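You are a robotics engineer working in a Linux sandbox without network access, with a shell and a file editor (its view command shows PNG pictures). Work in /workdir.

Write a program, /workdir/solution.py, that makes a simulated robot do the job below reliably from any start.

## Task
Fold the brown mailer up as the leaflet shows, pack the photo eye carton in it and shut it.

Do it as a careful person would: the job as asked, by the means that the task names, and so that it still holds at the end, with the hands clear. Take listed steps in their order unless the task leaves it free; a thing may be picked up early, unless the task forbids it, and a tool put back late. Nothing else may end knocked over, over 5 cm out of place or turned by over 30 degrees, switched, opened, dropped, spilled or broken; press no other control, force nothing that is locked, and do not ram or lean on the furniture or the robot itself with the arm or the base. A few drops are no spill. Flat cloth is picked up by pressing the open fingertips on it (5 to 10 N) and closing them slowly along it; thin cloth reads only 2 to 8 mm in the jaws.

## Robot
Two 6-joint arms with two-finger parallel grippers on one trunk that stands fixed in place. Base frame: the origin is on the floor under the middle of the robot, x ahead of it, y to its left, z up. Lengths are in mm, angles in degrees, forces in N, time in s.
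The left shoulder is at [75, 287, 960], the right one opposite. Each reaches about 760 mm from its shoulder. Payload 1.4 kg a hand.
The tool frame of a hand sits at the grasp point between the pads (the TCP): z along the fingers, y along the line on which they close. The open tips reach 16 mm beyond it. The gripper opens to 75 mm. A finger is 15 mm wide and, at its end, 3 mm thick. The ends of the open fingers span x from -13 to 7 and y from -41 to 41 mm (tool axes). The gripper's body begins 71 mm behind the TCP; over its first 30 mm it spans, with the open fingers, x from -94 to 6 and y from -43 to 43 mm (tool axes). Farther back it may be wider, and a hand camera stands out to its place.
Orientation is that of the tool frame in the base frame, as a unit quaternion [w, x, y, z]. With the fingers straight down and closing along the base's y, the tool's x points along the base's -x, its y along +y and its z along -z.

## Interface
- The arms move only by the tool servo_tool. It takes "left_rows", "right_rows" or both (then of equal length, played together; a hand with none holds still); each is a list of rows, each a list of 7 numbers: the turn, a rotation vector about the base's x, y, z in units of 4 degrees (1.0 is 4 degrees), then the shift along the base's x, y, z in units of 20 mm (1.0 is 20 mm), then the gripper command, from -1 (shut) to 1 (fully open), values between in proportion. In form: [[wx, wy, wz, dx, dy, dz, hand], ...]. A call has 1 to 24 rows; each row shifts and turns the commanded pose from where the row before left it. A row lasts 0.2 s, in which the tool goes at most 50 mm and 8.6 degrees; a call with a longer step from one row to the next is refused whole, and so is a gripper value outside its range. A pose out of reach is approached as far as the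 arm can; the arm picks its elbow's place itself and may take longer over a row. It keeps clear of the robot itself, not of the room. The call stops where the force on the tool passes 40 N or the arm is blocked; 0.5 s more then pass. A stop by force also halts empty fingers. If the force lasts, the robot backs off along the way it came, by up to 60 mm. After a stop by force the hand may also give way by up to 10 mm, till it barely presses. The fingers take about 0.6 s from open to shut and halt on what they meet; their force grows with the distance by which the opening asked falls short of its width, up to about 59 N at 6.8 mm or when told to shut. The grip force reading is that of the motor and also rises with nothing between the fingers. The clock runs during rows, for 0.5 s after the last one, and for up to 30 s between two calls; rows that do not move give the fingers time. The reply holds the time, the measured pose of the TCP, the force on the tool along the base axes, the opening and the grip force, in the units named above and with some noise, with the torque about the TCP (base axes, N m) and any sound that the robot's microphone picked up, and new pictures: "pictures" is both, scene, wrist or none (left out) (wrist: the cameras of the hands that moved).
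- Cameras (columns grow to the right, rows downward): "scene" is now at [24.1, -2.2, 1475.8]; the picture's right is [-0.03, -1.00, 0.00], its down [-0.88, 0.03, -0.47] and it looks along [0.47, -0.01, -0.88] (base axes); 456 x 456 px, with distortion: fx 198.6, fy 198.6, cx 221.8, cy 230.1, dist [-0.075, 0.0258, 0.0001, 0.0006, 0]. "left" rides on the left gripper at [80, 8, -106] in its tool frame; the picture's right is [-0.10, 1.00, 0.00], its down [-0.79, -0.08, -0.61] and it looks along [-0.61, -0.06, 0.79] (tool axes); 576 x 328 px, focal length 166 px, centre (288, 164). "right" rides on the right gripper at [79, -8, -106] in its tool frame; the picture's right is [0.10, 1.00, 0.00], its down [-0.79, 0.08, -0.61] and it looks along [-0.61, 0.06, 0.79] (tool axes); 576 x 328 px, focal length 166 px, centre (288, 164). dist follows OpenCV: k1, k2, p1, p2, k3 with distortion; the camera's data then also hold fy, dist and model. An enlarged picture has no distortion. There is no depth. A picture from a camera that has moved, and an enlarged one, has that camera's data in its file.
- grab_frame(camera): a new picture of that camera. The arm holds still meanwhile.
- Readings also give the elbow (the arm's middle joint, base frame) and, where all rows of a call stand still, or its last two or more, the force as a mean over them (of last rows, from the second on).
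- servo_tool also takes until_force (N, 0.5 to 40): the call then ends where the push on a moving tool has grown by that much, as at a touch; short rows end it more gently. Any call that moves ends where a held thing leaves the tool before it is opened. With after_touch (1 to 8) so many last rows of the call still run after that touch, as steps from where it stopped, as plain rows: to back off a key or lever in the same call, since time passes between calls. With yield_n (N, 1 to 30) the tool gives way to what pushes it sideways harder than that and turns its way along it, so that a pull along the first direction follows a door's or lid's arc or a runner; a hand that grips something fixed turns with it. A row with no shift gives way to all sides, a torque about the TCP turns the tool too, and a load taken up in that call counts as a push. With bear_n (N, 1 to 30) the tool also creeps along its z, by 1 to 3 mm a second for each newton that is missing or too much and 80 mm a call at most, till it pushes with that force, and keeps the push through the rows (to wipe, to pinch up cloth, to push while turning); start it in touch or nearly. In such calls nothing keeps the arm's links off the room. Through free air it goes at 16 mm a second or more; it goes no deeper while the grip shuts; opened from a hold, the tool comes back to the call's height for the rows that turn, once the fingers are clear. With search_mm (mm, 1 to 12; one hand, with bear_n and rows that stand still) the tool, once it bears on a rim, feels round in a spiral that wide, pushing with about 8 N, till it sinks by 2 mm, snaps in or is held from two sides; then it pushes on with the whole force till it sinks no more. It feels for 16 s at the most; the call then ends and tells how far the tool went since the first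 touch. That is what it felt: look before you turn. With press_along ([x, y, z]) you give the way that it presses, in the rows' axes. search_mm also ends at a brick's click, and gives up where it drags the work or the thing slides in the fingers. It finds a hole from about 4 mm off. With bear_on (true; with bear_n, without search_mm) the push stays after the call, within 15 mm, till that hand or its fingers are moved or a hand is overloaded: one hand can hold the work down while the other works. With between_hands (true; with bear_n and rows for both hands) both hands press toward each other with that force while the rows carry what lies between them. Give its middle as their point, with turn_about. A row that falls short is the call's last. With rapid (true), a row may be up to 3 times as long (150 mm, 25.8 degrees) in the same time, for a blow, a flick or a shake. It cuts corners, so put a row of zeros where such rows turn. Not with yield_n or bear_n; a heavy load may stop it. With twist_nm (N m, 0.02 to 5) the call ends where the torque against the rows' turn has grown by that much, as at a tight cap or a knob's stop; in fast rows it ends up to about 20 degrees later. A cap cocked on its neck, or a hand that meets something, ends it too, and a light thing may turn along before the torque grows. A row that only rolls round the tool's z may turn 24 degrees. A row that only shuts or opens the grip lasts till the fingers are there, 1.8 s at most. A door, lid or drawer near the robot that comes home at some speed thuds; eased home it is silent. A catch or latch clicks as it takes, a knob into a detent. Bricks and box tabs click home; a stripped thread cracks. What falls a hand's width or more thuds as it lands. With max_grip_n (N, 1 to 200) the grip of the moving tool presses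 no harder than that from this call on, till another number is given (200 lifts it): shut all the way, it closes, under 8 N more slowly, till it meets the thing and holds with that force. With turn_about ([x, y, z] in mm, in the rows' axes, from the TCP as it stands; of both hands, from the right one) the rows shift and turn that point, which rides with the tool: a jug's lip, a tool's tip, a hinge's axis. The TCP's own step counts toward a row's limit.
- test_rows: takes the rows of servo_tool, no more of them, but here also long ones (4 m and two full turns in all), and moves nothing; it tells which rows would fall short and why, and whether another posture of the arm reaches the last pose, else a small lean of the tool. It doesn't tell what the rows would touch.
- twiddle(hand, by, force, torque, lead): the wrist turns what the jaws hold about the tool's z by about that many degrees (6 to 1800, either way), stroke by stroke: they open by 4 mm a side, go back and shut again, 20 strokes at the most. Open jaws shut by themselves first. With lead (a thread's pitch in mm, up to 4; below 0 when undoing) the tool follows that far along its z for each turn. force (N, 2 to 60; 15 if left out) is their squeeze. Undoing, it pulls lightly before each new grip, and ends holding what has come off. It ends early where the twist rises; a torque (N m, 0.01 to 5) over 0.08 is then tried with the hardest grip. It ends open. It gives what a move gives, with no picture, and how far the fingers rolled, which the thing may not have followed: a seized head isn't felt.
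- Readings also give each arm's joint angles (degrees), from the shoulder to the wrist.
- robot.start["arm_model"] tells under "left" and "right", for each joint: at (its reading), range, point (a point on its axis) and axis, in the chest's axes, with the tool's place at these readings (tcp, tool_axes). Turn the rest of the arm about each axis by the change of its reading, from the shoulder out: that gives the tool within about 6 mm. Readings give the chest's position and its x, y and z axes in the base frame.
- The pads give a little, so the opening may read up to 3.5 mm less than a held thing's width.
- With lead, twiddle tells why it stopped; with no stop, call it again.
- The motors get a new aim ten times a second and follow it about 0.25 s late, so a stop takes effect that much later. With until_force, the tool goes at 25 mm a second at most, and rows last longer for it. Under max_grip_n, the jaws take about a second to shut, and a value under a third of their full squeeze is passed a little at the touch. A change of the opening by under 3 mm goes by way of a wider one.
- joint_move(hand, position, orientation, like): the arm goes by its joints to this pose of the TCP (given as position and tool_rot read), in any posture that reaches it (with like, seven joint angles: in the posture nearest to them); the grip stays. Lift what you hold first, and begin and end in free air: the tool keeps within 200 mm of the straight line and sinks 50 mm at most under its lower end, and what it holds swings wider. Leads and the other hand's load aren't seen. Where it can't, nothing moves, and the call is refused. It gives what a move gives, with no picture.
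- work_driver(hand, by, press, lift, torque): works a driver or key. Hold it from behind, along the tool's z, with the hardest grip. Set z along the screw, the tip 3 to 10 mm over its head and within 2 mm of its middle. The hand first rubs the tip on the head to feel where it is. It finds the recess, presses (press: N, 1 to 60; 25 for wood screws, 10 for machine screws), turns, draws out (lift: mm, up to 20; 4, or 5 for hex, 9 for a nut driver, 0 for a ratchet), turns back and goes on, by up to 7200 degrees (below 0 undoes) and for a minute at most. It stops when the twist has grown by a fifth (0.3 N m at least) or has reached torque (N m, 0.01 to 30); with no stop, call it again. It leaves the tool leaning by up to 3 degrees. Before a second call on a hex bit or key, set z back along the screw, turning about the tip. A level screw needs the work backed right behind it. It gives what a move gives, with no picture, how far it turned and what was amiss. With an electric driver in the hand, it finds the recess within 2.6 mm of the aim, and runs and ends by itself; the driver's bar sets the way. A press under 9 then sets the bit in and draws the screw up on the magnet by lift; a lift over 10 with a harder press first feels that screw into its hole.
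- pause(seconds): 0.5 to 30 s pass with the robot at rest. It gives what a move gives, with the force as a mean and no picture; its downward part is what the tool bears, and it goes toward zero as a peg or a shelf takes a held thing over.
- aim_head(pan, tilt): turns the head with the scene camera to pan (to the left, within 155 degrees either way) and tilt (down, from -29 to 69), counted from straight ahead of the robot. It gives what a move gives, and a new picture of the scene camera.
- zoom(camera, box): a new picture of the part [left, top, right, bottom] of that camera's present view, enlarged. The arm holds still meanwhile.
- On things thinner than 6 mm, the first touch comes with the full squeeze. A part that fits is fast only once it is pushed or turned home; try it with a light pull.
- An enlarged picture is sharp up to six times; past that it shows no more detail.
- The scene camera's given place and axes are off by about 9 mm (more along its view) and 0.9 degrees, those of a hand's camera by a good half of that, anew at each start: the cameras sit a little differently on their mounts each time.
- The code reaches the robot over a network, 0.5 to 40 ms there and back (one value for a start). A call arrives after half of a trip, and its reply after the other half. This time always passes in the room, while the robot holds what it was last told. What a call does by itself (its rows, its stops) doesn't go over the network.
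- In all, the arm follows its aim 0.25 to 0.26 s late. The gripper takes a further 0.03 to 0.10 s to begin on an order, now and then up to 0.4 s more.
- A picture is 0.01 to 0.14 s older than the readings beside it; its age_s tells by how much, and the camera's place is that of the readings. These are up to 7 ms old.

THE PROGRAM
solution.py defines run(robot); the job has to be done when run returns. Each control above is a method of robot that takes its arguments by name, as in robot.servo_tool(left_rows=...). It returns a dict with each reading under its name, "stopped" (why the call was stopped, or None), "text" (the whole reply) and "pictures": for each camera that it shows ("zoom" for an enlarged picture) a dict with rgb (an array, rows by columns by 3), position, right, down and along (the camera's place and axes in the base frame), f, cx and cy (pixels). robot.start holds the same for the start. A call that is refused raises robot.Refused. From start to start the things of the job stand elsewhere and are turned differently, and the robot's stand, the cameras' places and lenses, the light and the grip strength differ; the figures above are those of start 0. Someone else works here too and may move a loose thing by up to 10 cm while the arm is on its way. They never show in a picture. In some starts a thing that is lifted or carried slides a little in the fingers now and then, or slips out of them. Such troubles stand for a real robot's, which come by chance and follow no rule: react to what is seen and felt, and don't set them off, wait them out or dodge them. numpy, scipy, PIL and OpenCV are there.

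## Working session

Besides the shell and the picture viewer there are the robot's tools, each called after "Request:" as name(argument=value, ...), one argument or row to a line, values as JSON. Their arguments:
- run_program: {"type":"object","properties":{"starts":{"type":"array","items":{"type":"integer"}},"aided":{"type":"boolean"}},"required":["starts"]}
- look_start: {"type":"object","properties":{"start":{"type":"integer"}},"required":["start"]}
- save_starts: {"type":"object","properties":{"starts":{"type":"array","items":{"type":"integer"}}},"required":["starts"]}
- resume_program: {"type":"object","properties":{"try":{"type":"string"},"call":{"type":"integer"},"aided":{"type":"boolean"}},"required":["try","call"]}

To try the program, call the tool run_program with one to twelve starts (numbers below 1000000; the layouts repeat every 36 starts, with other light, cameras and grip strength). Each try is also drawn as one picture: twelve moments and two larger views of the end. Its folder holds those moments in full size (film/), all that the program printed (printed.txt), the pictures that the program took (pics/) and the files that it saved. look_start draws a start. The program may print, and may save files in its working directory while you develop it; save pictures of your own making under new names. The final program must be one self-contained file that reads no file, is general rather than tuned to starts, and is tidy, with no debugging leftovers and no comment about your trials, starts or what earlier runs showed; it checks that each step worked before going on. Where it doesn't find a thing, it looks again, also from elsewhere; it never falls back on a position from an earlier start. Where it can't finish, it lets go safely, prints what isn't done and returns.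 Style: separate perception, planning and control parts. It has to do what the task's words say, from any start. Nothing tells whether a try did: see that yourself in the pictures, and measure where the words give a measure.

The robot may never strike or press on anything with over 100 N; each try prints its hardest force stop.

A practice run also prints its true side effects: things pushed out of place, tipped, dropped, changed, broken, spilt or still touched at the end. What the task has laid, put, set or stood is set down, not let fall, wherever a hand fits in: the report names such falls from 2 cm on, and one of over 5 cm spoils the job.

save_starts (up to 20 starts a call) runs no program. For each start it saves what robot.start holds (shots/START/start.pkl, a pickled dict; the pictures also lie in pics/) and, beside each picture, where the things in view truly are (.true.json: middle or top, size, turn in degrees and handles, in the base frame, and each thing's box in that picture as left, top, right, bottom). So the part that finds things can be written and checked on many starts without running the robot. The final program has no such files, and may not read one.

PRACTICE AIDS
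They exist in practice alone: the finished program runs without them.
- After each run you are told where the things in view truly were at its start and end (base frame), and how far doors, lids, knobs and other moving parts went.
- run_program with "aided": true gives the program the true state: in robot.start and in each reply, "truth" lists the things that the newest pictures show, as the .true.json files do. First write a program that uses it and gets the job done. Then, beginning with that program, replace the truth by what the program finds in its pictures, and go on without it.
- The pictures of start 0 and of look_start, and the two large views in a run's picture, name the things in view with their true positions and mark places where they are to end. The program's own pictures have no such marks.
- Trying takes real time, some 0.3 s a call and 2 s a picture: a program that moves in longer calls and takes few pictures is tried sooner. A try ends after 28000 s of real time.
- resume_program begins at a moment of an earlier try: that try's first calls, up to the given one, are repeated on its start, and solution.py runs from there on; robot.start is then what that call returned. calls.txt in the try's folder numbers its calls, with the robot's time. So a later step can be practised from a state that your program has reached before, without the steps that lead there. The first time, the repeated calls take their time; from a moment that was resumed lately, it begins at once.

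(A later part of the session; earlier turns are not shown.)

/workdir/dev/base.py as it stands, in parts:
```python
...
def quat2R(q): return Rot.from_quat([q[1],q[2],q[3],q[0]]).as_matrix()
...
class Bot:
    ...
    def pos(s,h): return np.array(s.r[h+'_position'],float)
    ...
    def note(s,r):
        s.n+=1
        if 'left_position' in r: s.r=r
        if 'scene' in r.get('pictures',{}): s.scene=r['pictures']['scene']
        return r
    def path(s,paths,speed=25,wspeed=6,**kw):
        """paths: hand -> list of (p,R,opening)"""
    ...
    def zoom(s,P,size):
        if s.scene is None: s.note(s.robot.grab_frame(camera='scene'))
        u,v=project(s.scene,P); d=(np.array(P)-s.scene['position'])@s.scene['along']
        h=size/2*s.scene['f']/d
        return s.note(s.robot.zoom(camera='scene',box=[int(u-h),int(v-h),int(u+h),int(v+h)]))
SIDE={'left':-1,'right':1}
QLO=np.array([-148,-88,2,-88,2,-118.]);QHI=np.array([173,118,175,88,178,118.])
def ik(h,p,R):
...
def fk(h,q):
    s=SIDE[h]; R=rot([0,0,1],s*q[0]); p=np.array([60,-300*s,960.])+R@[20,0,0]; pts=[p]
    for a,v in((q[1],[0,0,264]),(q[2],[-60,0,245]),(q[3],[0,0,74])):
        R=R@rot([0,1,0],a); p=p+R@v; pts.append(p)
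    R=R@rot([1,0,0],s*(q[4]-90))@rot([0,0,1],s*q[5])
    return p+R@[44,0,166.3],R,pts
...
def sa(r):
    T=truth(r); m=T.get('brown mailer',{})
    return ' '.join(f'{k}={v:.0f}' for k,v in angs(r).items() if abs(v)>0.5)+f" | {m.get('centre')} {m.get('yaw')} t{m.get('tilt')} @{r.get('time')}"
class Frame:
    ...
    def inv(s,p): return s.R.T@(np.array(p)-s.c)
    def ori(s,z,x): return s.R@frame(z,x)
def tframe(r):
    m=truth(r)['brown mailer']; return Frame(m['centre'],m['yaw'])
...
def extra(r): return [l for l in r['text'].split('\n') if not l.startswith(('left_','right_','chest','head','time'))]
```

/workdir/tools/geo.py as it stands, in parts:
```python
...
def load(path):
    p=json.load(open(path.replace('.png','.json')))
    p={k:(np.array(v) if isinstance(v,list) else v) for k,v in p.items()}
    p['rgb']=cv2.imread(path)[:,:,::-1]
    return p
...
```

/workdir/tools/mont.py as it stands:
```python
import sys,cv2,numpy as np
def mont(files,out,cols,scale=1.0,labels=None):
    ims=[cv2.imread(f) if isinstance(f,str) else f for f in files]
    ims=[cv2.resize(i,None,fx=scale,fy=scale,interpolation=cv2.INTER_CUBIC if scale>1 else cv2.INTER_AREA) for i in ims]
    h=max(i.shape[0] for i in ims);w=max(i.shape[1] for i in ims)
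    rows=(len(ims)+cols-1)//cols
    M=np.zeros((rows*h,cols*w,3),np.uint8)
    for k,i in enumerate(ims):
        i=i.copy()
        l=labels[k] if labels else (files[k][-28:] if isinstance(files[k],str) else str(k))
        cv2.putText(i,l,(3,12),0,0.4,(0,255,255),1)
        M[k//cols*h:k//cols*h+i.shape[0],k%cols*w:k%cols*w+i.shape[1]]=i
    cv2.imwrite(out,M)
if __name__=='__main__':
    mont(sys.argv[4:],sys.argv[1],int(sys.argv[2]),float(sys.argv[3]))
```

```bash
cd /workdir; python3 -c "import matplotlib" ; cat > tools/plot.py <<'E'
import numpy as np, cv2
def panel(series,w=360,h=220,title='',lines=False):
    im=np.full((h,w,3),255,np.uint8)
    xs=np.concatenate([np.asarray(s[0],float) for s in series]);ys=np.concatenate([np.asarray(s[1],float) for s in series])
    x0,x1,y0,y1=xs.min(),xs.max()+1e-9,ys.min(),ys.max()+1e-9
    f=lambda x,y:(int(30+(x-x0)/(x1-x0)*(w-40)),int(h-15-(y-y0)/(y1-y0)*(h-35)))
    if y0<0<y1: cv2.line(im,f(x0,0),f(x1,0),(200,200,200),1)
    if x0<0<x1: cv2.line(im,f(0,y0),f(0,y1),(200,200,200),1)
    for k,s in enumerate(series):
        c=[(255,0,0),(0,0,255),(0,150,0),(0,150,200),(150,0,150),(0,0,0)][k%6]
        pts=[f(x,y) for x,y in zip(s[0],s[1])]
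        for p in pts: cv2.circle(im,p,2,c,-1)
        if lines: cv2.polylines(im,[np.array(pts)],False,c,1)
    for t,p in((title,(60,12)),(f'{y1:.2f}',(0,24)),(f'{y0:.2f}',(0,h-16)),(f'{x0:.1f}',(30,h-3)),(f'{x1:.1f}',(w-45,h-3))): cv2.putText(im,t,p,0,0.38,(0,0,0),1)
    return im
def grid(ps,cols,out):
    while len(ps)%cols: ps.append(np.full_like(ps[0],255))
    cv2.imwrite(out,np.vstack([np.hstack(ps[i:i+cols]) for i in range(0,len(ps),cols)]))
E
python3 - <<'E'
import sys; sys.path.insert(0,'dev');sys.path.insert(0,'tools')
from base import *; from plot import *
np.set_printoptions(precision=2)
log=pickle.load(open('runs/008_start4/log.pkl','rb'))
ps=[]
for h in SIDE:
    C=np.array([l[0][h] for l in log]);Q=np.array([np.delete(l[2][h+'_joint angles'],2) for l in log]);sp=np.array([l[1] for l in log])
    dq=np.diff(Q,axis=0);E=(C-Q)[1:];sp=sp[1:]
    print(h,'pause drift',dq[sp==0].round(1).tolist())
    seg=np.arange(1,len(log))//33
    for j in range(6):
        m=(sp>0)&(np.abs(np.diff(C,axis=0)).max(1)<6)
        ps.append(panel([(dq[m&(seg==k),j],E[m&(seg==k),j]) for k in range(3)],title=f'{h} j{j+1} err vs dq'))
grid(ps,3,'v/a.png')
print(set(sum([extra(l[2]) for l in log],[])))
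E
```

```text
left pause drift [[0.0, 0.0, 0.0, -0.1, 0.0, 0.3], [0.0, 0.1, 0.1, -0.2, -0.1, -0.8], [0.1, 0.1, -0.1, 0.0, 0.0, 0.0], [0.0, 0.0, 0.0, 0.0, 0.0, -0.1], [0.0, 0.0, -0.1, 0.1, -0.1, 0.0], [0.0, 0.0, 0.0, 0.0, 0.0, 0.0], [0.0, 0.0, 0.0, 0.0, -0.1, -0.2], [0.0, 0.0, 0.1, -0.3, 0.0, 0.3], [0.0, 0.0, 0.0, 0.3, 0.0, -0.2]]
right pause drift [[0.1, 0.0, 0.0, 0.4, 0.3, 0.0], [0.0, 0.0, 0.0, 0.8, 0.0, 0.0], [-0.2, 0.0, -0.3, 1.0, -0.4, -0.5], [0.0, 0.0, 0.1, 0.0, 0.0, 0.0], [0.0, 0.1, 0.0, 0.0, 0.0, -0.1], [0.1, 0.0, 0.0, 0.0, 0.0, 0.2], [0.0, -0.1, 0.0, 0.0, 0.0, 0.0], [0.0, -0.4, 0.0, -0.2, -0.1, 0.3], [-0.1, 0.0, 0.0, 0.0, 0.0, 0.0]]
{"right joints allow a turn about the tool's z of: [90.0, -150.0]", "left joints allow a turn about the tool's z of: [160.0, -70.0]", "right joints allow a turn about the tool's z of: [70.0, -170.0]", "left joints allow a turn about the tool's z of: [150.0, -80.0]", "left joints allow a turn about the tool's z of: [120.0, -120.0]", "left joints allow a turn about the tool's z of: [150.0, -90.0]", "left joints allow a turn about the tool's z of: [170.0, -70.0]", "left joints allow a turn about the tool's z of: [80.0, -160.0]", "right joints allow a turn about the tool's z of: [170.0, -60.0]", "right joints allow a turn about the tool's z of: [160.0, -70.0]", "left joints allow a turn about the tool's z of: [90.0, -150.0]", "right joints allow a turn about the tool's z of: [110.0, -120.0]", "right joints allow a turn about the tool's z of: [160.0, -80.0]", "left joints allow a turn about the tool's z of: [70.0, -160.0]", "left joints allow a turn about the tool's z of: [110.0, -130.0]", "right joints allow a turn about the tool's z of: [120.0, -110.0]", "right joints allow a turn about the tool's z of: [170.0, -70.0]", "left joints allow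 a turn about the tool's z of: [140.0, -90.0]", "right joints allow a turn about the tool's z of: [70.0, -160.0]", "left joints allow a turn about the tool's z of: [110.0, -120.0]", "right joints allow a turn about the tool's z of: [80.0, -150.0]", "left joints allow a turn about the tool's z of: [80.0, -150.0]", "right joints allow a turn about the tool's z of: [120.0, -120.0]", "right joints allow a turn about the tool's z of: [80.0, -160.0]", "left joints allow a turn about the tool's z of: [130.0, -110.0]", "left joints allow a turn about the tool's z of: [160.0, -80.0]", "left joints allow a turn about the tool's z of: [70.0, -170.0]", "right joints allow a turn about the tool's z of: [110.0, -130.0]"}Traceback (most recent call last):
  File "<string>", line 1, in <module>
    import matplotlib
ModuleNotFoundError: No module named 'matplotlib'
```

View /workdir/v/a.png

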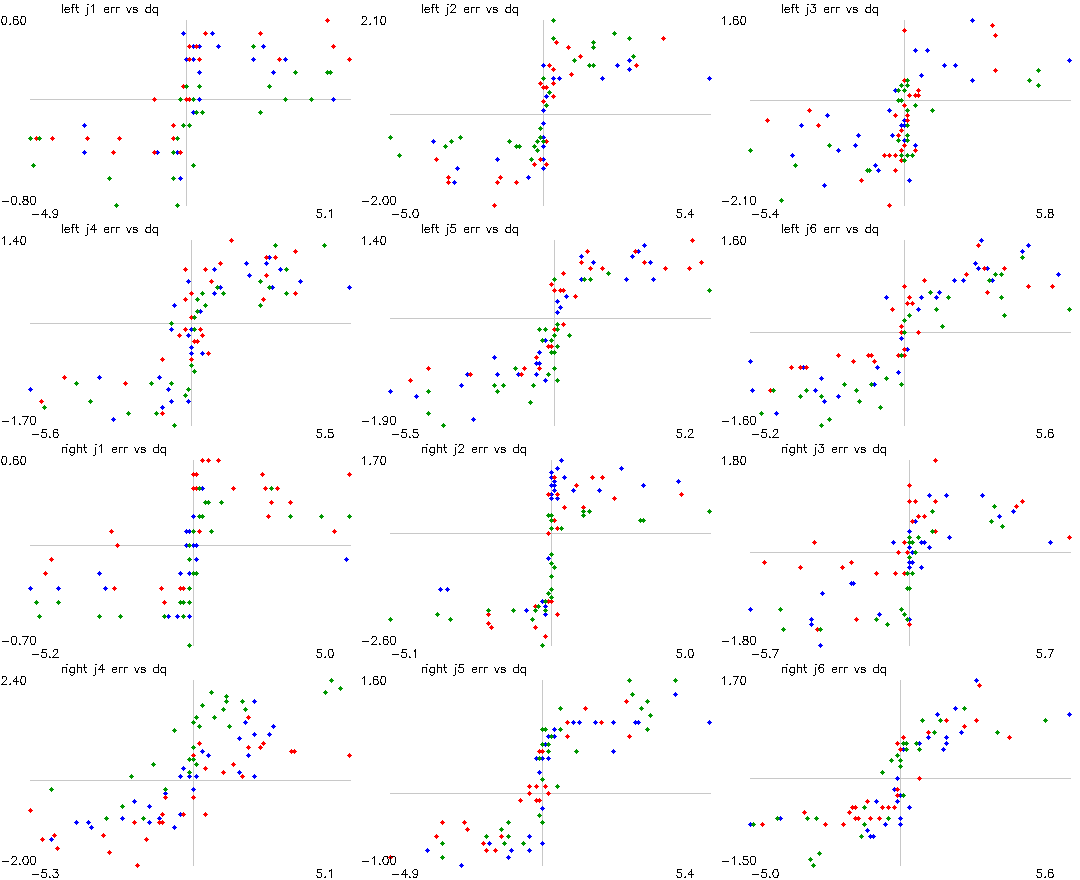

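```bash
cd /workdir; cat >> dev/base.py <<'E'
def jac(h,q,off=(0,0,0)):
    p,R,_=fk(h,q); p=p+R@np.array(off,float); J=np.zeros((6,6))
    for j in range(6):
        d=np.array(q,float); d[j]+=0.01; p2,R2,_=fk(h,d); p2=p2+R2@np.array(off,float)
        J[:3,j]=(p2-p)/np.radians(0.01)/1000; J[3:,j]=Rot.from_matrix(R2@R.T).as_rotvec()/np.radians(0.01)
    return J
def extra(r): return [l for l in r['text'].split('\n') if not l.startswith(('left_','right_','chest','head','time','left joints','right joints'))]
E
python3 - <<'E'
import sys; sys.path.insert(0,'dev');sys.path.insert(0,'tools')
from base import *; from plot import *
np.set_printoptions(precision=2)
log=pickle.load(open('runs/008_start4/log.pkl','rb'))
ps=[]
for h in SIDE:
    C=np.array([l[0][h] for l in log]);Q=np.array([ik(h,l[2][h+'_position'],quat2R(l[2][h+'_tool_rot']))[0] for l in log]);sp=np.array([l[1] for l in log])
    T=np.array([jac(h,q).T@np.r_[l[2][h+'_ft_force'],l[2][h+'_torque']] for q,l in zip(Q,log)])
    E=C-Q;seg=np.arange(len(log))//33
    for j in range(6):
        A=np.c_[np.radians(E[:,j]),np.eye(3)[seg]]
        print(h,j,np.linalg.lstsq(A,T[:,j],rcond=None)[0], np.std(T[:,j]-A@np.linalg.lstsq(A,T[:,j],rcond=None)[0]).round(2))
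        ps.append(panel([(E[seg==k,j],T[seg==k,j]) for k in range(3)],title=f'{h} j{j+1} tau vs err',h=170))
grid(ps,3,'v/a.png')
E
```

```text
left 0 [-29.8   -0.     0.2   -0.12] 0.33
left 1 [-5.06  0.19  0.19  0.11] 0.62
left 2 [-57.48   0.07  -0.18  -0.44] 0.77
left 3 [ 1.64  0.23  0.09 -0.04] 0.8
left 4 [-3.02  0.03 -0.03 -0.02] 0.12
left 5 [-2.96 -0.    0.01 -0.01] 0.08
right 0 [-29.4    0.05  -0.09  -0.14] 0.35
right 1 [-3.   -0.05  0.28  0.08] 0.63
right 2 [-63.93  -0.01   0.78  -0.31] 0.72
right 3 [-8.56  0.12  0.33  0.06] 0.83
right 4 [-5.73 -0.02  0.09  0.11] 0.21
right 5 [-2.71  0.02  0.06 -0.01] 0.09
```

View /workdir/v/a.png

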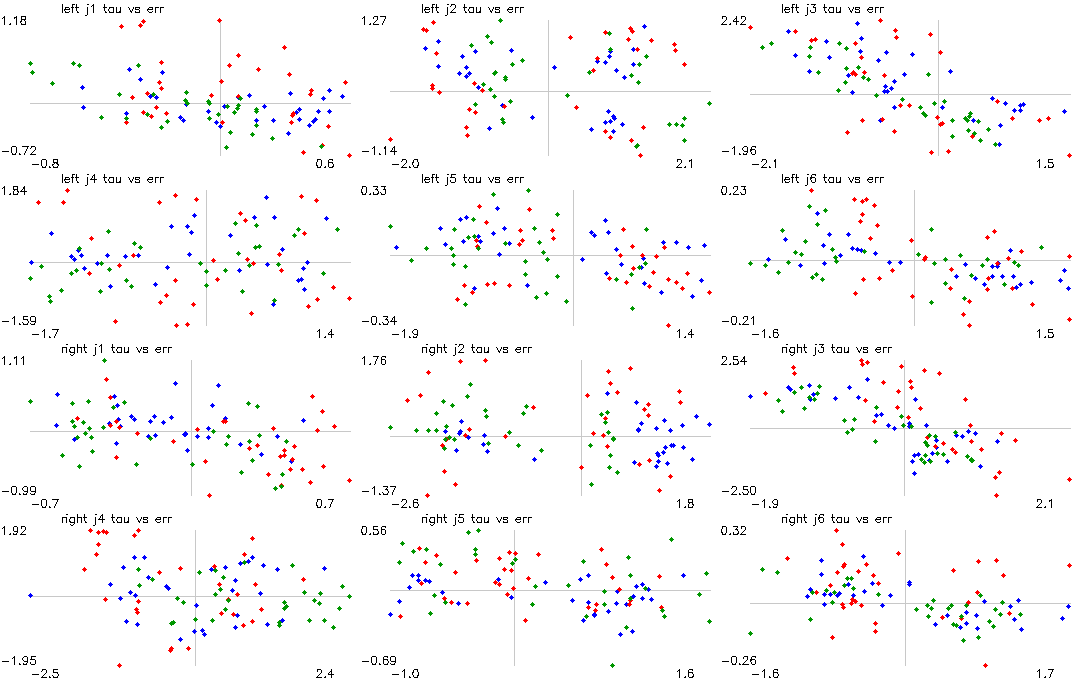

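```bash
cd /workdir
cat > dev/ctl.py <<'E'
from base import *
H=np.array([0.35,1.2,0.85,0.8,0.7,0.7]); KP=np.array([80,80,80,10,10,10.])
def slerp(R0,R1,t): return Rot.from_rotvec(Rot.from_matrix(R1@R0.T).as_rotvec()*t).as_matrix()@R0
def angle(R0,R1): return np.degrees(Rot.from_matrix(R1@R0.T).magnitude())
TIP=np.array([0,0,16.])
class Ctl(Bot):
    """targets are (tip point, R, opening, force); tip = TCP + 16 z"""
    def __init__(s,robot,state=None):
        super().__init__(robot)
        s.des={h:[s.tip(h),s.R(h),s.cmd[h][2],np.zeros(3)] for h in SIDE}
        s.bias={h:np.zeros(6) for h in SIDE}
        if state: s.cmd,s.des,s.bias,s.n=state
    def save(s): pickle.dump((s.cmd,s.des,s.bias,s.n),open(f'state{s.n}.pkl','wb')); print('saved',s.n)
    def tip(s,h): return s.pos(h)+s.R(h)@TIP
    def q(s,h): return ik(h,s.pos(h),s.R(h))[0]
    def qof(s,h,p,R):
        q,m=ik(h,p-R@TIP,R)
        if m<0: print('IK!',h,q,m)
        return q
    def load(s,h,q,F):
        if not np.any(F): return np.zeros(6)
        return np.degrees(jac(h,q,TIP)[:3].T@F/KP)
    def send(s,qs,os,**kw):
        return s.path({h:[(*fk(h,np.clip(q,QLO+.5,QHI-.5))[:2],o) for q,o in zip(qs[h],os[h])] for h in qs},speed=48,wspeed=8.4,**kw)
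    def track(s,paths,speed=20,wspeed=5,**kw):
        n=max(len(v) for v in paths.values()); qs={h:[] for h in paths}; os={h:[] for h in paths}
        prev={h:s.q(h) for h in paths}
        for i in range(n):
            k=1;seg={}
            for h,v in paths.items():
                t=list(v[min(i,len(v)-1)]);t+=[None]*(4-len(t))
                t=[s.des[h][j] if t[j] is None else (np.array(t[j],float) if j!=2 else t[j]) for j in range(4)]
                seg[h]=t; k=max(k,int(np.ceil(np.linalg.norm(t[0]-s.des[h][0])/speed)),int(np.ceil(angle(t[1],s.des[h][1])/wspeed)),int(np.ceil(np.linalg.norm(t[3]-s.des[h][3])/4)))
            for h in paths:
                a,t=s.des[h],seg[h]
                for j in range(1,k+1):
                    u=j/k; q=s.qof(h,a[0]+(t[0]-a[0])*u,slerp(a[1],t[1],u))
                    qs[h].append(q+H*np.tanh((q-prev[h])/0.12)+s.load(h,q,a[3]+(t[3]-a[3])*u)+s.bias[h]); os[h].append(a[2]+(t[2]-a[2])*u); prev[h]=q
                s.des[h]=t
        return s.send(qs,os,**kw)
    def to(s,h,p=None,R=None,o=None,F=None,**kw): return s.track({h:[(p,R,o,F)]},**kw)
    def settle(s,hs,tol=1.5,n=4,free=None):
        if isinstance(hs,str): hs=[hs]
        for it in range(n):
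            qs={}
            for h in hs:
                p,R,o,F=s.des[h]; e=p-s.tip(h)
                if free is not None: e=e-np.array(free)*(e@free)
                if np.linalg.norm(e)<tol: continue
                q=s.q(h); qd=s.qof(h,s.tip(h)+e,R); d=qd-q
                base=s.load(h,qd,F)+s.bias[h]
                now=ik(h,*s.cmd[h][:2])[0]-q-base
                keep=np.where(now*np.sign(d)>0.6*H,now,0.85*H*np.sign(d))
                qs[h]=[np.where(np.abs(d)>0.08,qd+keep,q+0.5*now)+base]
            if not qs: break
            s.send(qs,{h:[s.des[h][2]] for h in qs})
        return it
    def st(s,h,M,tag=''):
        print(f'#{s.n}',tag,h[0],'tip',M.inv(s.tip(h)),'e',M.R.T@(s.tip(h)-s.des[h][0]),f'{angle(s.R(h),s.des[h][1]):.1f}deg F',M.R.T@s.r[h+'_ft_force'],sa(s.r),*extra(s.r))
E
cat > solution.py <<'E'
import sys; sys.path.insert(0,'/workdir/dev')
from ctl import *
def run(robot):
    b=Ctl(robot); M=tframe(robot.start)
    RL=M.ori([0.35,0,-1],[0,-1,0]); RR=M.ori([-0.7,0,-1],[0,-1,0])
    b.track({'left':[(M.p(-30,0,60),RL,0)],'right':[(M.p(218,0,60),RR,0)]});b.st('left',M);b.st('right',M)
    b.track({'left':[(M.p(-30,0,20),RL,0)],'right':[(M.p(218,0,20),RR,0)]},speed=10);b.st('left',M);b.st('right',M)
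    b.settle(['left','right']);b.st('left',M);b.st('right',M)
    b.track({'left':[(M.p(-30,0,10),RL,0,[0,0,-10])],'right':[(M.p(218,0,2),RR,0)]},speed=5);b.st('left',M);b.st('right',M)
    for x in (212,206,200,194):
        b.to('right',M.p(x,0,2),speed=3,pictures='wrist');b.st('right',M)
    b.note(robot.zoom(camera='right',box=[188,94,388,208]))
    for x,z in ((194,10),(192,20),(188,30),(178,40),(165,45),(150,45),(130,45),(110,45),(95,45),(130,45),(200,45)):
        r=b.to('right',M.p(x,0,z),speed=4,pictures='wrist');b.st('right',M)
        if x in(188,110):b.zoom(M.p(150,0,30),250)
    b.zoom(M.p(150,0,0),300)
E
```

```text
(no output)
```

Request:
run_program(
  starts=[8],
  aided=true,
)

```text
start 8: the program ran to its end; ended at 31 s after 26 calls; force stops 0; side effects: mailer is still touched; picture: runs/009_start8/film.png
truly, at the start (base frame, mm): brown mailer middle [393.0, -56.0, 731.0], turned -69.0 degrees; photo eye carton middle [570.0, -178.0, 743.0], turned -173.0 degrees; brown mailer inside top [397.0, -54.0, 733.0], turned -69.0 degrees; brown mailer right front ear middle [358.0, -192.0, 731.0], turned to -0.0 degrees (shut 90.0, open 0.0); brown mailer left front ear middle [276.0, 21.0, 731.0], turned to -0.0 degrees (shut 90.0, open 0.0); brown mailer left wall top middle [339.0, 84.0, 731.0], turned to 0.0 degrees (shut 90.0, open 0.0); brown mailer left outer wall middle [350.0, 56.0, 731.0], turned to -0.0 degrees (shut 90.0, open 0.0); brown mailer left inner wall middle [328.0, 111.0, 731.0], turned to 0.0 degrees (shut 90.0, open 0.0); brown mailer right outer wall middle [437.0, -168.0, 731.0], turned to -0.0 degrees (shut 90.0, open 0.0); brown mailer right wall top middle [447.0, -196.0, 731.0], turned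 to 0.0 degrees (shut 90.0, open 0.0); brown mailer front wall middle [316.0, -86.0, 731.0], turned to 0.0 degrees (shut 90.0, open 0.0); brown mailer right inner wall middle [458.0, -223.0, 731.0], turned to 0.0 degrees (shut 90.0, open 0.0); brown mailer left back ear middle [428.0, 81.0, 731.0], turned to 0.0 degrees (shut 90.0, open 0.0); brown mailer right back ear middle [511.0, -133.0, 731.0], turned to -0.0 degrees (shut 90.0, open 0.0); brown mailer back wall middle [471.0, -26.0, 731.0], turned to -0.0 degrees (shut 90.0, open 0.0); brown mailer left lid wing middle [511.0, 98.0, 731.0], turned to 0.0 degrees (shut 90.0, open 0.0)
truly, at the end (base frame, mm): brown mailer middle [393.0, -56.0, 731.0], turned -69.0 degrees; photo eye carton middle [570.0, -178.0, 743.0], turned -173.0 degrees; brown mailer inside top [397.0, -54.0, 733.0], turned -69.0 degrees; brown mailer right inner wall middle [458.0, -223.0, 732.0], turned to -0.0 degrees (shut 90.0, open 0.0); brown mailer left outer wall middle [350.0, 56.0, 731.0], turned to 0.0 degrees (shut 90.0, open 0.0); brown mailer right wall top middle [447.0, -196.0, 732.0], turned to -0.0 degrees (shut 90.0, open 0.0); brown mailer back wall middle [471.0, -26.0, 731.0], turned to 0.0 degrees (shut 90.0, open 0.0); brown mailer left wall top middle [339.0, 84.0, 732.0], turned to -0.0 degrees (shut 90.0, open 0.0); brown mailer left back ear middle [428.0, 80.0, 731.0], turned to 0.0 degrees (shut 90.0, open 0.0); brown mailer right outer wall middle [437.0, -168.0, 731.0], turned to 0.0 degrees (shut 90.0, open 0.0); brown mailer front wall middle [316.0, -86.0, 732.0], turned to 0.0 degrees (shut 90.0, open 0.0); brown mailer left front ear middle [276.0, 21.0, 732.0], turned to 0.0 degrees (shut 90.0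, open 0.0); brown mailer left inner wall middle [328.0, 111.0, 732.0], turned to -0.0 degrees (shut 90.0, open 0.0); brown mailer right front ear middle [358.0, -192.0, 732.0], turned to -0.0 degrees (shut 90.0, open 0.0); brown mailer right back ear middle [511.0, -133.0, 732.0], turned to 0.0 degrees (shut 90.0, open 0.0); brown mailer left lid wing middle [511.0, 98.0, 731.0], turned to 0.0 degrees (shut 90.0, open 0.0)
truly, parts that move: brown mailer right front ear turns from 90 (shut) to 0 (open) degrees: -0 at the start, -0 to -0 on the way, -0 at the end; brown mailer left front ear turns from 90 (shut) to 0 (open) degrees: -0 at the start, -0 to -0 on the way, 0 at the end; brown mailer left wall top turns from 90 (shut) to 0 (open) degrees: 0 at the start, 0 to 0 on the way, -0 at the end; brown mailer left outer wall turns from 90 (shut) to 0 (open) degrees: -0 at the start, -0 to -0 on the way, 0 at the end; brown mailer left inner wall turns from 90 (shut) to 0 (open) degrees: 0 at the start, 0 to 0 on the way, -0 at the end; brown mailer right outer wall turns from 90 (shut) to 0 (open) degrees: -0 at the start, -0 to -0 on the way, 0 at the end; brown mailer right wall top turns from 90 (shut) to 0 (open) degrees: 0 at the start, 0 to 0 on the way, -0 at the end; brown mailer front wall turns from 90 (shut) to 0 (open) degrees: 0 at the start, 0 to 0 on the way, 0 at the end
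.3  58. ] e [ 3.3  4.3 -2. ] 1.2deg F [-4.4 -7.4  0. ]  | [393.0, -56.0, 731.0] -69.0 t0 @2.7
#2  l tip [-30.9  -2.6  20.1] e [-0.9 -2.6  0.1] 0.4deg F [ 0.9 -0.   1.8]  | [393.0, -56.0, 731.0] -69.0 t0 @4.0
#2  r tip [217.1  -0.9  21.2] e [-0.9 -0.9  1.2] 0.2deg F [-0.5  0.1  1.6]  | [393.0, -56.0, 731.0] -69.0 t0 @4.0
#6  l tip [-29.7   0.4  21.5] e [0.3 0.4 1.5] 0.1deg F [-1.6 -1.1 -1.9]  | [393.0, -56.0, 731.0] -69.0 t0 @7.2
#6  r tip [217.7  -1.2  20.8] e [-0.3 -1.2  0.8] 0.3deg F [ 3.1  5.2 -2.2]  | [393.0, -56.0, 731.0] -69.0 t0 @7.2
#7  l tip [-37.   -4.2   7.8] e [-7.  -4.2 -2.2] 1.8deg F [-0.7 -0.9 13.4]  | [393.0, -56.0, 731.0] -69.0 t0 @8.5
#7  r tip [217.4  -0.3   6. ] e [-0.6 -0.3  4. ] 0.3deg F [-4.  -7.1  4.1]  | [393.0, -56.0, 731.0] -69.0 t0 @8.5
#8  r tip [215.4  -0.    6.6] e [ 3.4 -0.   4.6] 0.2deg F [6.3 6.8 1. ]  | [393.0, -56.0, 731.0] -69.0 t0 @9.7
#9  r tip [214.5  -0.1   6.2] e [ 8.5 -0.1  4.2] 0.8deg F [5.6 6.4 0.6]  | [393.0, -56.0, 731.0] -69.0 t0 @10.6
#10  r tip [210.3   0.7   6.1] e [10.3  0.7  4.1] 1.2deg F [10.5  6.7  6.1]  | [393.0, -56.0, 731.0] -69.0 t0 @11.6
#11  r tip [205.1   1.3   6.1] e [11.1  1.3  4.1] 1.4deg F [7.4 5.7 1. ]  | [393.0, -56.0, 731.0] -69.0 t0 @12.5
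#13  r tip [202.6   0.9   6.3] e [ 8.6  0.9 -3.7] 1.2deg F [ 2.4  1.3 -2.7]  | [393.0, -56.0, 731.0] -69.0 t0 @13.5
#14  r tip [193.9  -4.2  13.9] e [ 1.9 -4.2 -6.1] 1.0deg F [ 3.6  6.1 -2. ]  | [393.0, -56.0, 731.0] -69.0 t0 @14.7
#15  r tip [189.6  -3.4  25.5] e [ 1.6 -3.4 -4.5] 0.9deg F [ 2.4  6.6 -1.5]  | [393.0, -56.0, 731.0] -69.0 t0 @15.8
#17  r tip [178.9  -2.8  34.9] e [ 0.9 -2.8 -5.1] 0.6deg F [ 4.6  6.7 -1.8]  | [393.0, -56.0, 731.0] -69.0 t0 @17.2
#18  r tip [166.   -3.2  40. ] e [ 1.  -3.2 -5. ] 0.5deg F [ 4.9  6.6 -0.9]  | [393.0, -56.0, 731.0] -69.0 t0 @18.6
#19  r tip [150.9  -2.8  39.5] e [ 0.9 -2.8 -5.5] 0.7deg F [ 3.9  5.4 -2. ]  | [393.0, -56.0, 731.0] -69.0 t0 @19.9
#20  r tip [131.1  -2.8  39.5] e [ 1.1 -2.8 -5.5] 0.5deg F [ 4.   7.1 -1.4]  | [393.0, -56.0, 731.0] -69.0 t0 @21.7
#21  r tip [110.9  -2.4  40.4] e [ 0.9 -2.4 -4.6] 0.5deg F [ 3.   5.1 -1.3]  | [393.0, -56.0, 731.0] -69.0 t0 @23.2
#23  r tip [96.5 -2.4 40.2] e [ 1.5 -2.4 -4.8] 0.5deg F [ 2.2  5.6 -1.5]  | [393.0, -56.0, 731.0] -69.0 t0 @24.6
#24  r tip [128.7   0.9  46.8] e [-1.3  0.9  1.8] 0.2deg F [-3.4 -6.   1.2]  | [393.0, -56.0, 731.0] -69.0 t0 @27.0
#25  r tip [198.6   0.3  46.6] e [-1.4  0.3  1.6] 0.2deg F [-5.3 -6.8  0.9]  | [393.0, -56.0, 731.0] -69.0 t0 @31.1
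```

```bash
cd /workdir; python3 tools/mont.py v/a.png 2 1 $(ls runs/009_start8/pics/*zoom.png | head -2)
```

```text
(no output)
```

View /workdir/v/a.png

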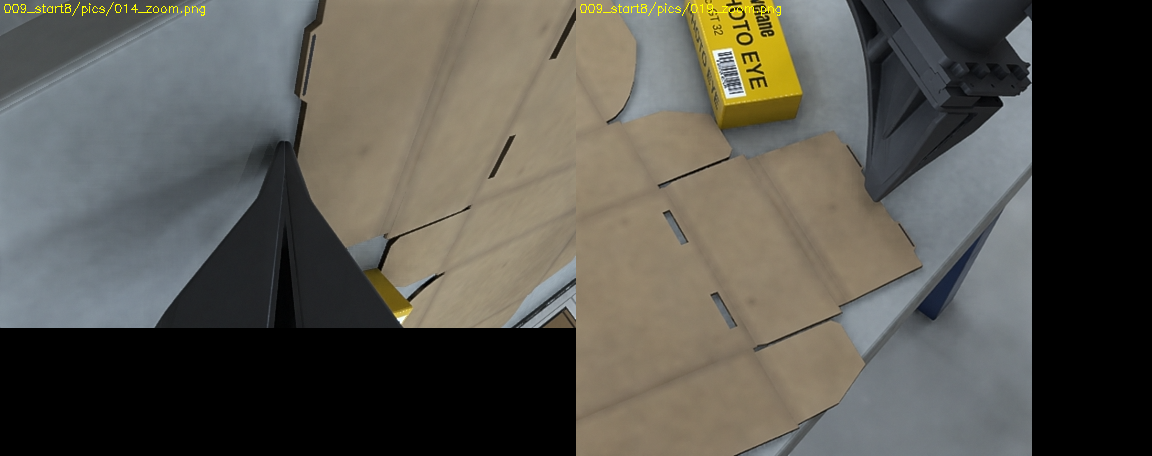

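```bash
cd /workdir; cat >> dev/base.py <<'E'
import builtins
_log=[]
def print(*a,**k):
    if not _log: _log.append(open('log.txt','w'))
    builtins.print(*a,**k,file=_log[0],flush=True)
E
sed -i 's/^import builtins$/import builtins,sys/; s/^    if not _log: _log.append.*/    if not _log: _log.append(open("log.txt","w") if "robot_link" in str(sys.argv)+str(getattr(sys.modules.get("__main__"),"__file__","")) or __import__("os").getcwd()!="\/workdir" else sys.stdout)/' dev/base.py
cat > solution.py <<'E'
import sys; sys.path.insert(0,'/workdir/dev')
from ctl import *
def run(robot):
    b=Ctl(robot); M=tframe(robot.start)
    RL=M.ori([0.35,0,-1],[0,-1,0]); RR=M.ori([-0.7,0,-1],[0,-1,0])
    b.track({'left':[(M.p(-30,0,60),RL,0)],'right':[(M.p(212,0,60),RR,0)]})
    b.track({'left':[(M.p(-30,0,10),RL,0,[0,0,-10])],'right':[(M.p(212,0,2),RR,0)]},speed=5);b.st('left',M);b.st('right',M)
    for x in (194,186,178,170):
        b.to('right',M.p(x,0,2),speed=3,pictures='wrist');b.st('right',M)
    b.save()
    b.note(robot.zoom(camera='right',box=[188,94,388,208]))
    for x,z in ((170,10),(170,20),(168,30),(165,40),(150,45),(130,45),(110,45),(95,45),(80,45),(130,45),(200,45)):
        r=b.to('right',M.p(x,0,z),speed=4,pictures='wrist');b.st('right',M)
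        if x in(168,95):b.zoom(M.p(150,0,30),250)
    for t in (1,3,10):
        robot.pause(seconds=t); print(sa(b.note(robot.grab_frame(camera='right'))))
    b.zoom(M.p(150,0,0),300)
E
```

```text
(no output)
```

Request:
run_program(
  starts=[8],
  aided=true,
)

```text
start 8: the program ran to its end; ended at 46 s after 27 calls; force stops 0; side effects: mailer is still touched; picture: runs/010_start8/film.png
truly, at the start (base frame, mm): brown mailer middle [393.0, -56.0, 731.0], turned -69.0 degrees; photo eye carton middle [570.0, -178.0, 743.0], turned -173.0 degrees; brown mailer inside top [397.0, -54.0, 733.0], turned -69.0 degrees; brown mailer right front ear middle [358.0, -192.0, 731.0], turned to -0.0 degrees (shut 90.0, open 0.0); brown mailer left front ear middle [276.0, 21.0, 731.0], turned to -0.0 degrees (shut 90.0, open 0.0); brown mailer left wall top middle [339.0, 84.0, 731.0], turned to 0.0 degrees (shut 90.0, open 0.0); brown mailer left outer wall middle [350.0, 56.0, 731.0], turned to -0.0 degrees (shut 90.0, open 0.0); brown mailer left inner wall middle [328.0, 111.0, 731.0], turned to 0.0 degrees (shut 90.0, open 0.0); brown mailer right outer wall middle [437.0, -168.0, 731.0], turned to -0.0 degrees (shut 90.0, open 0.0); brown mailer right wall top middle [447.0, -196.0, 731.0], turned to 0.0 degrees (shut 90.0, open 0.0); brown mailer front wall middle [316.0, -86.0, 731.0], turned to 0.0 degrees (shut 90.0, open 0.0); brown mailer right inner wall middle [458.0, -223.0, 731.0], turned to 0.0 degrees (shut 90.0, open 0.0); brown mailer left back ear middle [428.0, 81.0, 731.0], turned to 0.0 degrees (shut 90.0, open 0.0); brown mailer right back ear middle [511.0, -133.0, 731.0], turned to -0.0 degrees (shut 90.0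, open 0.0); brown mailer back wall middle [471.0, -26.0, 731.0], turned to -0.0 degrees (shut 90.0, open 0.0); brown mailer left lid wing middle [511.0, 98.0, 731.0], turned to 0.0 degrees (shut 90.0, open 0.0)
truly, at the end (base frame, mm): brown mailer middle [393.0, -56.0, 731.0], turned -69.0 degrees; photo eye carton middle [570.0, -178.0, 743.0], turned -173.0 degrees; brown mailer inside top [397.0, -55.0, 733.0], turned -69.0 degrees; brown mailer left outer wall middle [350.0, 56.0, 731.0], turned to 0.0 degrees (shut 90.0, open 0.0); brown mailer right inner wall middle [458.0, -223.0, 732.0], turned to 0.0 degrees (shut 90.0, open 0.0); brown mailer right wall top middle [447.0, -196.0, 732.0], turned to -0.0 degrees (shut 90.0, open 0.0); brown mailer left wall top middle [339.0, 84.0, 732.0], turned to -0.0 degrees (shut 90.0, open 0.0); brown mailer left back ear middle [428.0, 80.0, 732.0], turned to 0.0 degrees (shut 90.0, open 0.0); brown mailer left front ear middle [276.0, 21.0, 732.0], turned to 0.0 degrees (shut 90.0, open 0.0); brown mailer right outer wall middle [437.0, -168.0, 732.0], turned to 0.0 degrees (shut 90.0, open 0.0); brown mailer back wall middle [471.0, -26.0, 731.0], turned to 0.0 degrees (shut 90.0, open 0.0); brown mailer front wall middle [316.0, -86.0, 732.0], turned to 0.0 degrees (shut 90.0, open 0.0); brown mailer left inner wall middle [328.0, 111.0, 732.0], turned to -0.0 degrees (shut 90.0, open 0.0); brown mailer right front ear middle [359.0, -192.0, 732.0], turned to -0.0 degrees (shut 90.0, open 0.0); brown mailer right back ear middle [511.0, -133.0, 732.0], turned to -0.0 degrees (shut 90.0, open 0.0); brown mailer left lid wing middle [511.0, 98.0, 731.0], turned to 0.0 degrees (shut 90.0, open 0.0)
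truly, parts that move: brown mailer right front ear turns from 90 (shut) to 0 (open) degrees: -0 at the start, -0 to -0 on the way, -0 at the end; brown mailer left front ear turns from 90 (shut) to 0 (open) degrees: -0 at the start, -0 to -0 on the way, 0 at the end; brown mailer left wall top turns from 90 (shut) to 0 (open) degrees: 0 at the start, 0 to 0 on the way, -0 at the end; brown mailer left outer wall turns from 90 (shut) to 0 (open) degrees: -0 at the start, -0 to -0 on the way, 0 at the end; brown mailer left inner wall turns from 90 (shut) to 0 (open) degrees: 0 at the start, 0 to 0 on the way, -0 at the end; brown mailer right outer wall turns from 90 (shut) to 0 (open) degrees: -0 at the start, -0 to -0 on the way, 0 at the end; brown mailer right wall top turns from 90 (shut) to 0 (open) degrees: 0 at the start, -0.1 to 0 on the way, -0 at the end; brown mailer front wall turns from 90 (shut) to 0 (open) degrees: 0 at the start, 0 to 0 on the way, 0 at the end
```

```bash
cd /workdir; cat > last.sh <<'E'
#!/bin/bash
ls -d /workdir/runs/* | tail -${1:-1} | head -1
E
chmod +x last.sh; D=$(./last.sh); cat $D/log.txt; python3 tools/mont.py v/a.png 2 1 $D/pics/*zoom.png
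```

```text
#2  l tip [-49.9  -9.2   6.5] e [-19.9  -9.2  -3.5] 4.6deg F [-1.6 -0.7 15.3]  | [393.0, -56.0, 731.0] -69.0 t0 @5.5
#2  r tip [212.1   0.4   5.9] e [0.1 0.4 3.9] 0.3deg F [-3.6 -6.1  3.6]  | [393.0, -56.0, 731.0] -69.0 t0 @5.5
#3  r tip [204.3   1.4   6. ] e [10.3  1.4  4. ] 1.1deg F [7.9 6.2 0.7]  | [393.0, -56.0, 731.0] -69.0 t0 @7.3
#4  r tip [201.7   1.5   6. ] e [15.7  1.5  4. ] 1.8deg F [8.7 5.4 2.4]  | [393.0, -56.0, 731.0] -69.0 t0 @8.4
#5  r tip [201.2   1.3   5.6] e [23.2  1.3  3.6] 3.2deg F [8.9 4.8 1.5]  | [393.0, -56.0, 731.0] -69.0 t0 @9.6
#6  r tip [200.7   1.2   5.4] e [30.7  1.2  3.4] 4.5deg F [11.2  4.1  2.7]  | [393.0, -56.0, 731.0] -69.0 t0 @10.7
saved 6
#8  r tip [200.8   1.    5.6] e [30.8  1.  -4.4] 4.5deg F [ 8.5  2.4 -0.7]  | [393.0, -56.0, 731.0] -69.0 t0 @11.7
#9  r tip [197.4   1.2   9.8] e [ 27.4   1.2 -10.2] 4.1deg F [ 4.3  1.9 -2. ]  | [393.0, -56.0, 731.0] -69.0 t0 @12.9
#10  r tip [169.3  -3.7  24.5] e [ 1.3 -3.7 -5.5] 0.7deg F [ 3.   4.4 -1.9]  | [393.0, -56.0, 731.0] -69.0 t0 @14.0
#12  r tip [167.   -2.7  34.5] e [ 2.  -2.7 -5.5] 0.7deg F [ 3.5  6.5 -2.7]  | [393.0, -56.0, 731.0] -69.0 t0 @15.2
#13  r tip [151.   -3.6  39.6] e [ 1.  -3.6 -5.4] 0.6deg F [ 2.8  5.9 -1.7]  | [393.0, -56.0, 731.0] -69.0 t0 @16.6
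#14  r tip [131.1  -2.9  39. ] e [ 1.1 -2.9 -6. ] 0.7deg F [ 3.1  6.1 -2. ]  | [393.0, -56.0, 731.0] -69.0 t0 @18.3
#15  r tip [111.3  -2.8  39.7] e [ 1.3 -2.8 -5.3] 0.7deg F [ 2.4  5.8 -1.6]  | [393.0, -56.0, 731.0] -69.0 t0 @19.9
#16  r tip [96.3 -2.3 39.6] e [ 1.3 -2.3 -5.4] 0.6deg F [ 3.3  7.  -2.8]  | [393.0, -56.0, 731.0] -69.0 t0 @21.2
#18  r tip [81.7 -2.4 38.9] e [ 1.7 -2.4 -6.1] 0.6deg F [ 1.5  6.1 -2.1]  | [393.0, -56.0, 731.0] -69.0 t0 @22.6
#19  r tip [127.8   0.4  47.1] e [-2.2  0.4  2.1] 0.3deg F [-3.5 -7.2  1.9]  | [393.0, -56.0, 731.0] -69.0 t0 @25.8
#20  r tip [197.2   0.2  46.3] e [-2.8  0.2  1.3] 0.2deg F [-3.1 -7.4  0.7]  | [393.0, -56.0, 731.0] -69.0 t0 @29.9
 | [393.0, -56.0, 731.0] -69.0 t0 @None
 | [393.0, -56.0, 731.0] -69.0 t0 @None
 | [393.0, -56.0, 731.0] -69.0 t0 @None
```

View /workdir/v/a.png

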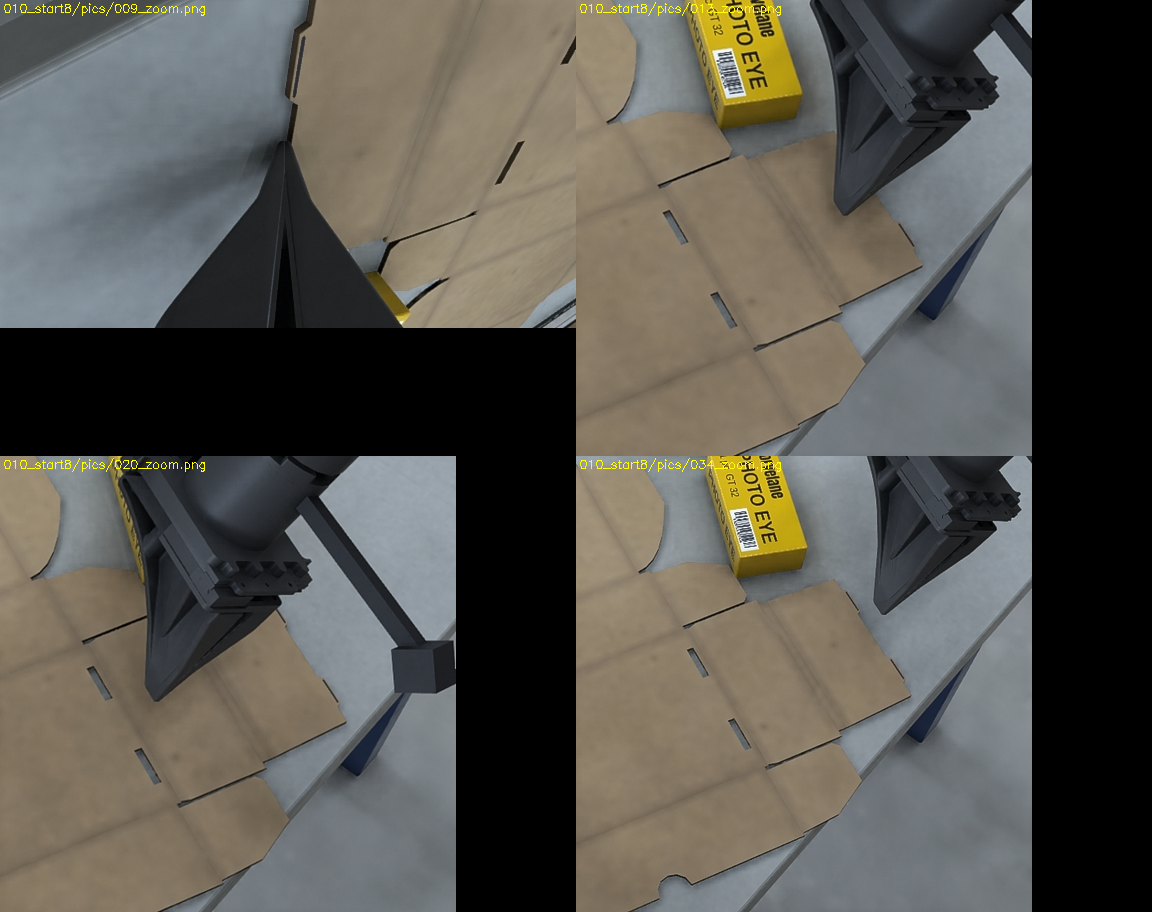

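```bash
cd /workdir; cat > solution.py <<'E'
import sys; sys.path.insert(0,'/workdir/dev')
from ctl import *
def run(robot):
    b=Ctl(robot); M=tframe(robot.start)
    RL=M.ori([0.35,0,-1],[0,-1,0]); RR=M.ori([-0.4,0,-1],[0,-1,0])
    o=60; c=RR@[0,o/2,0]
    b.track({'left':[(M.p(-30,0,60),RL,0)],'right':[(M.p(212,0,60)+c,RR,o)]})
    b.track({'left':[(M.p(-30,0,3),RL,0)],'right':[(M.p(212,0,2)+c,RR,o)]},speed=5);b.st('left',M);b.st('right',M)
    b.to('left',F=[0,0,-8]);b.st('left',M)
    for x in (194,186,178,170):
        b.to('right',M.p(x,0,2)+c,speed=3,pictures='wrist');b.st('right',M)
    b.save()
    b.note(robot.zoom(camera='right',box=[188,94,388,208]))
    for x,z in ((170,10),(170,15),(170,20),(168,30),(165,40),(150,45),(130,45),(110,45),(130,45),(200,45)):
        r=b.to('right',M.p(x,0,z)+c,speed=4,pictures='wrist');b.st('right',M)
        if x in(168,110):b.zoom(M.p(150,0,30),250)
    for t in (1,3,10):
        robot.pause(seconds=t); print(sa(b.note(robot.grab_frame(camera='right'))))
    b.zoom(M.p(150,0,0),300)
E
cat > show.sh <<'E'
#!/bin/bash
cd /workdir; D=$(./last.sh); tail -${1:-60} $D/log.txt | cut -c1-${W:-220}; python3 tools/mont.py v/a.png ${2:-3} ${3:-0.9} $(ls $D/pics/*zoom.png | tail -${4:-9})
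E
chmod +x show.sh
```

```text
(no output)
```

Request:
run_program(
  starts=[8],
  aided=true,
)

```text
start 8: the program ran to its end; ended at 44 s after 27 calls; force stops 0; side effects: mailer is still touched; picture: runs/011_start8/film.png
truly, at the start (base frame, mm): brown mailer middle [393.0, -56.0, 731.0], turned -69.0 degrees; photo eye carton middle [570.0, -178.0, 743.0], turned -173.0 degrees; brown mailer inside top [397.0, -54.0, 733.0], turned -69.0 degrees; brown mailer right front ear middle [358.0, -192.0, 731.0], turned to -0.0 degrees (shut 90.0, open 0.0); brown mailer left front ear middle [276.0, 21.0, 731.0], turned to -0.0 degrees (shut 90.0, open 0.0); brown mailer left wall top middle [339.0, 84.0, 731.0], turned to 0.0 degrees (shut 90.0, open 0.0); brown mailer left outer wall middle [350.0, 56.0, 731.0], turned to -0.0 degrees (shut 90.0, open 0.0); brown mailer left inner wall middle [328.0, 111.0, 731.0], turned to 0.0 degrees (shut 90.0, open 0.0); brown mailer right outer wall middle [437.0, -168.0, 731.0], turned to -0.0 degrees (shut 90.0, open 0.0); brown mailer right wall top middle [447.0, -196.0, 731.0], turned to 0.0 degrees (shut 90.0, open 0.0); brown mailer front wall middle [316.0, -86.0, 731.0], turned to 0.0 degrees (shut 90.0, open 0.0); brown mailer right inner wall middle [458.0, -223.0, 731.0], turned to 0.0 degrees (shut 90.0, open 0.0); brown mailer left back ear middle [428.0, 81.0, 731.0], turned to 0.0 degrees (shut 90.0, open 0.0); brown mailer right back ear middle [511.0, -133.0, 731.0], turned to -0.0 degrees (shut 90.0, open 0.0); brown mailer back wall middle [471.0, -26.0, 731.0], turned to -0.0 degrees (shut 90.0, open 0.0); brown mailer left lid wing middle [511.0, 98.0, 731.0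], turned to 0.0 degrees (shut 90.0, open 0.0)
truly, at the end (base frame, mm): brown mailer middle [393.0, -56.0, 731.0], turned -69.0 degrees; photo eye carton middle [570.0, -178.0, 743.0], turned -173.0 degrees; brown mailer inside top [397.0, -54.0, 733.0], turned -69.0 degrees; brown mailer right inner wall middle [458.0, -223.0, 733.0], turned to 0.5 degrees (shut 90.0, open 0.0); brown mailer right wall top middle [447.0, -195.0, 732.0], turned to 0.6 degrees (shut 90.0, open 0.0); brown mailer left outer wall middle [350.0, 56.0, 731.0], turned to 0.0 degrees (shut 90.0, open 0.0); brown mailer right outer wall middle [436.0, -168.0, 732.0], turned to 0.4 degrees (shut 90.0, open 0.0); brown mailer back wall middle [471.0, -26.0, 731.0], turned to 0.0 degrees (shut 90.0, open 0.0); brown mailer left back ear middle [428.0, 81.0, 731.0], turned to 0.0 degrees (shut 90.0, open 0.0); brown mailer left wall top middle [339.0, 84.0, 732.0], turned to -0.0 degrees (shut 90.0, open 0.0); brown mailer front wall middle [316.0, -86.0, 732.0], turned to 0.0 degrees (shut 90.0, open 0.0); brown mailer left front ear middle [276.0, 22.0, 732.0], turned to 0.0 degrees (shut 90.0, open 0.0); brown mailer right front ear middle [358.0, -192.0, 732.0], turned to -0.0 degrees (shut 90.0, open 0.0); brown mailer right back ear middle [511.0, -133.0, 732.0], turned to 0.0 degrees (shut 90.0, open 0.0); brown mailer left inner wall middle [328.0, 111.0, 732.0], turned to -0.0 degrees (shut 90.0, open 0.0); brown mailer lid middle [547.0, 4.0, 732.0], turned to -0.0 degrees (shut 90.0, open 0.0)
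truly, parts that move: brown mailer right front ear turns from 90 (shut) to 0 (open) degrees: -0 at the start, -0 to -0 on the way, -0 at the end; brown mailer left front ear turns from 90 (shut) to 0 (open) degrees: -0 at the start, -0 to -0 on the way, 0 at the end; brown mailer left wall top turns from 90 (shut) to 0 (open) degrees: 0 at the start, 0 to 0 on the way, -0 at the end; brown mailer left outer wall turns from 90 (shut) to 0 (open) degrees: -0 at the start, -0 to -0 on the way, 0 at the end; brown mailer left inner wall turns from 90 (shut) to 0 (open) degrees: 0 at the start, 0 to 0 on the way, -0 at the end; brown mailer right outer wall turns from 90 (shut) to 0 (open) degrees: -0 at the start, -0 to 0.7 on the way, 0.4 at the end; brown mailer right wall top turns from 90 (shut) to 0 (open) degrees: 0 at the start, 0 to 0.6 on the way, 0.6 at the end; brown mailer front wall turns from 90 (shut) to 0 (open) degrees: 0 at the start, 0 to 0 on the way, 0 at the end
```

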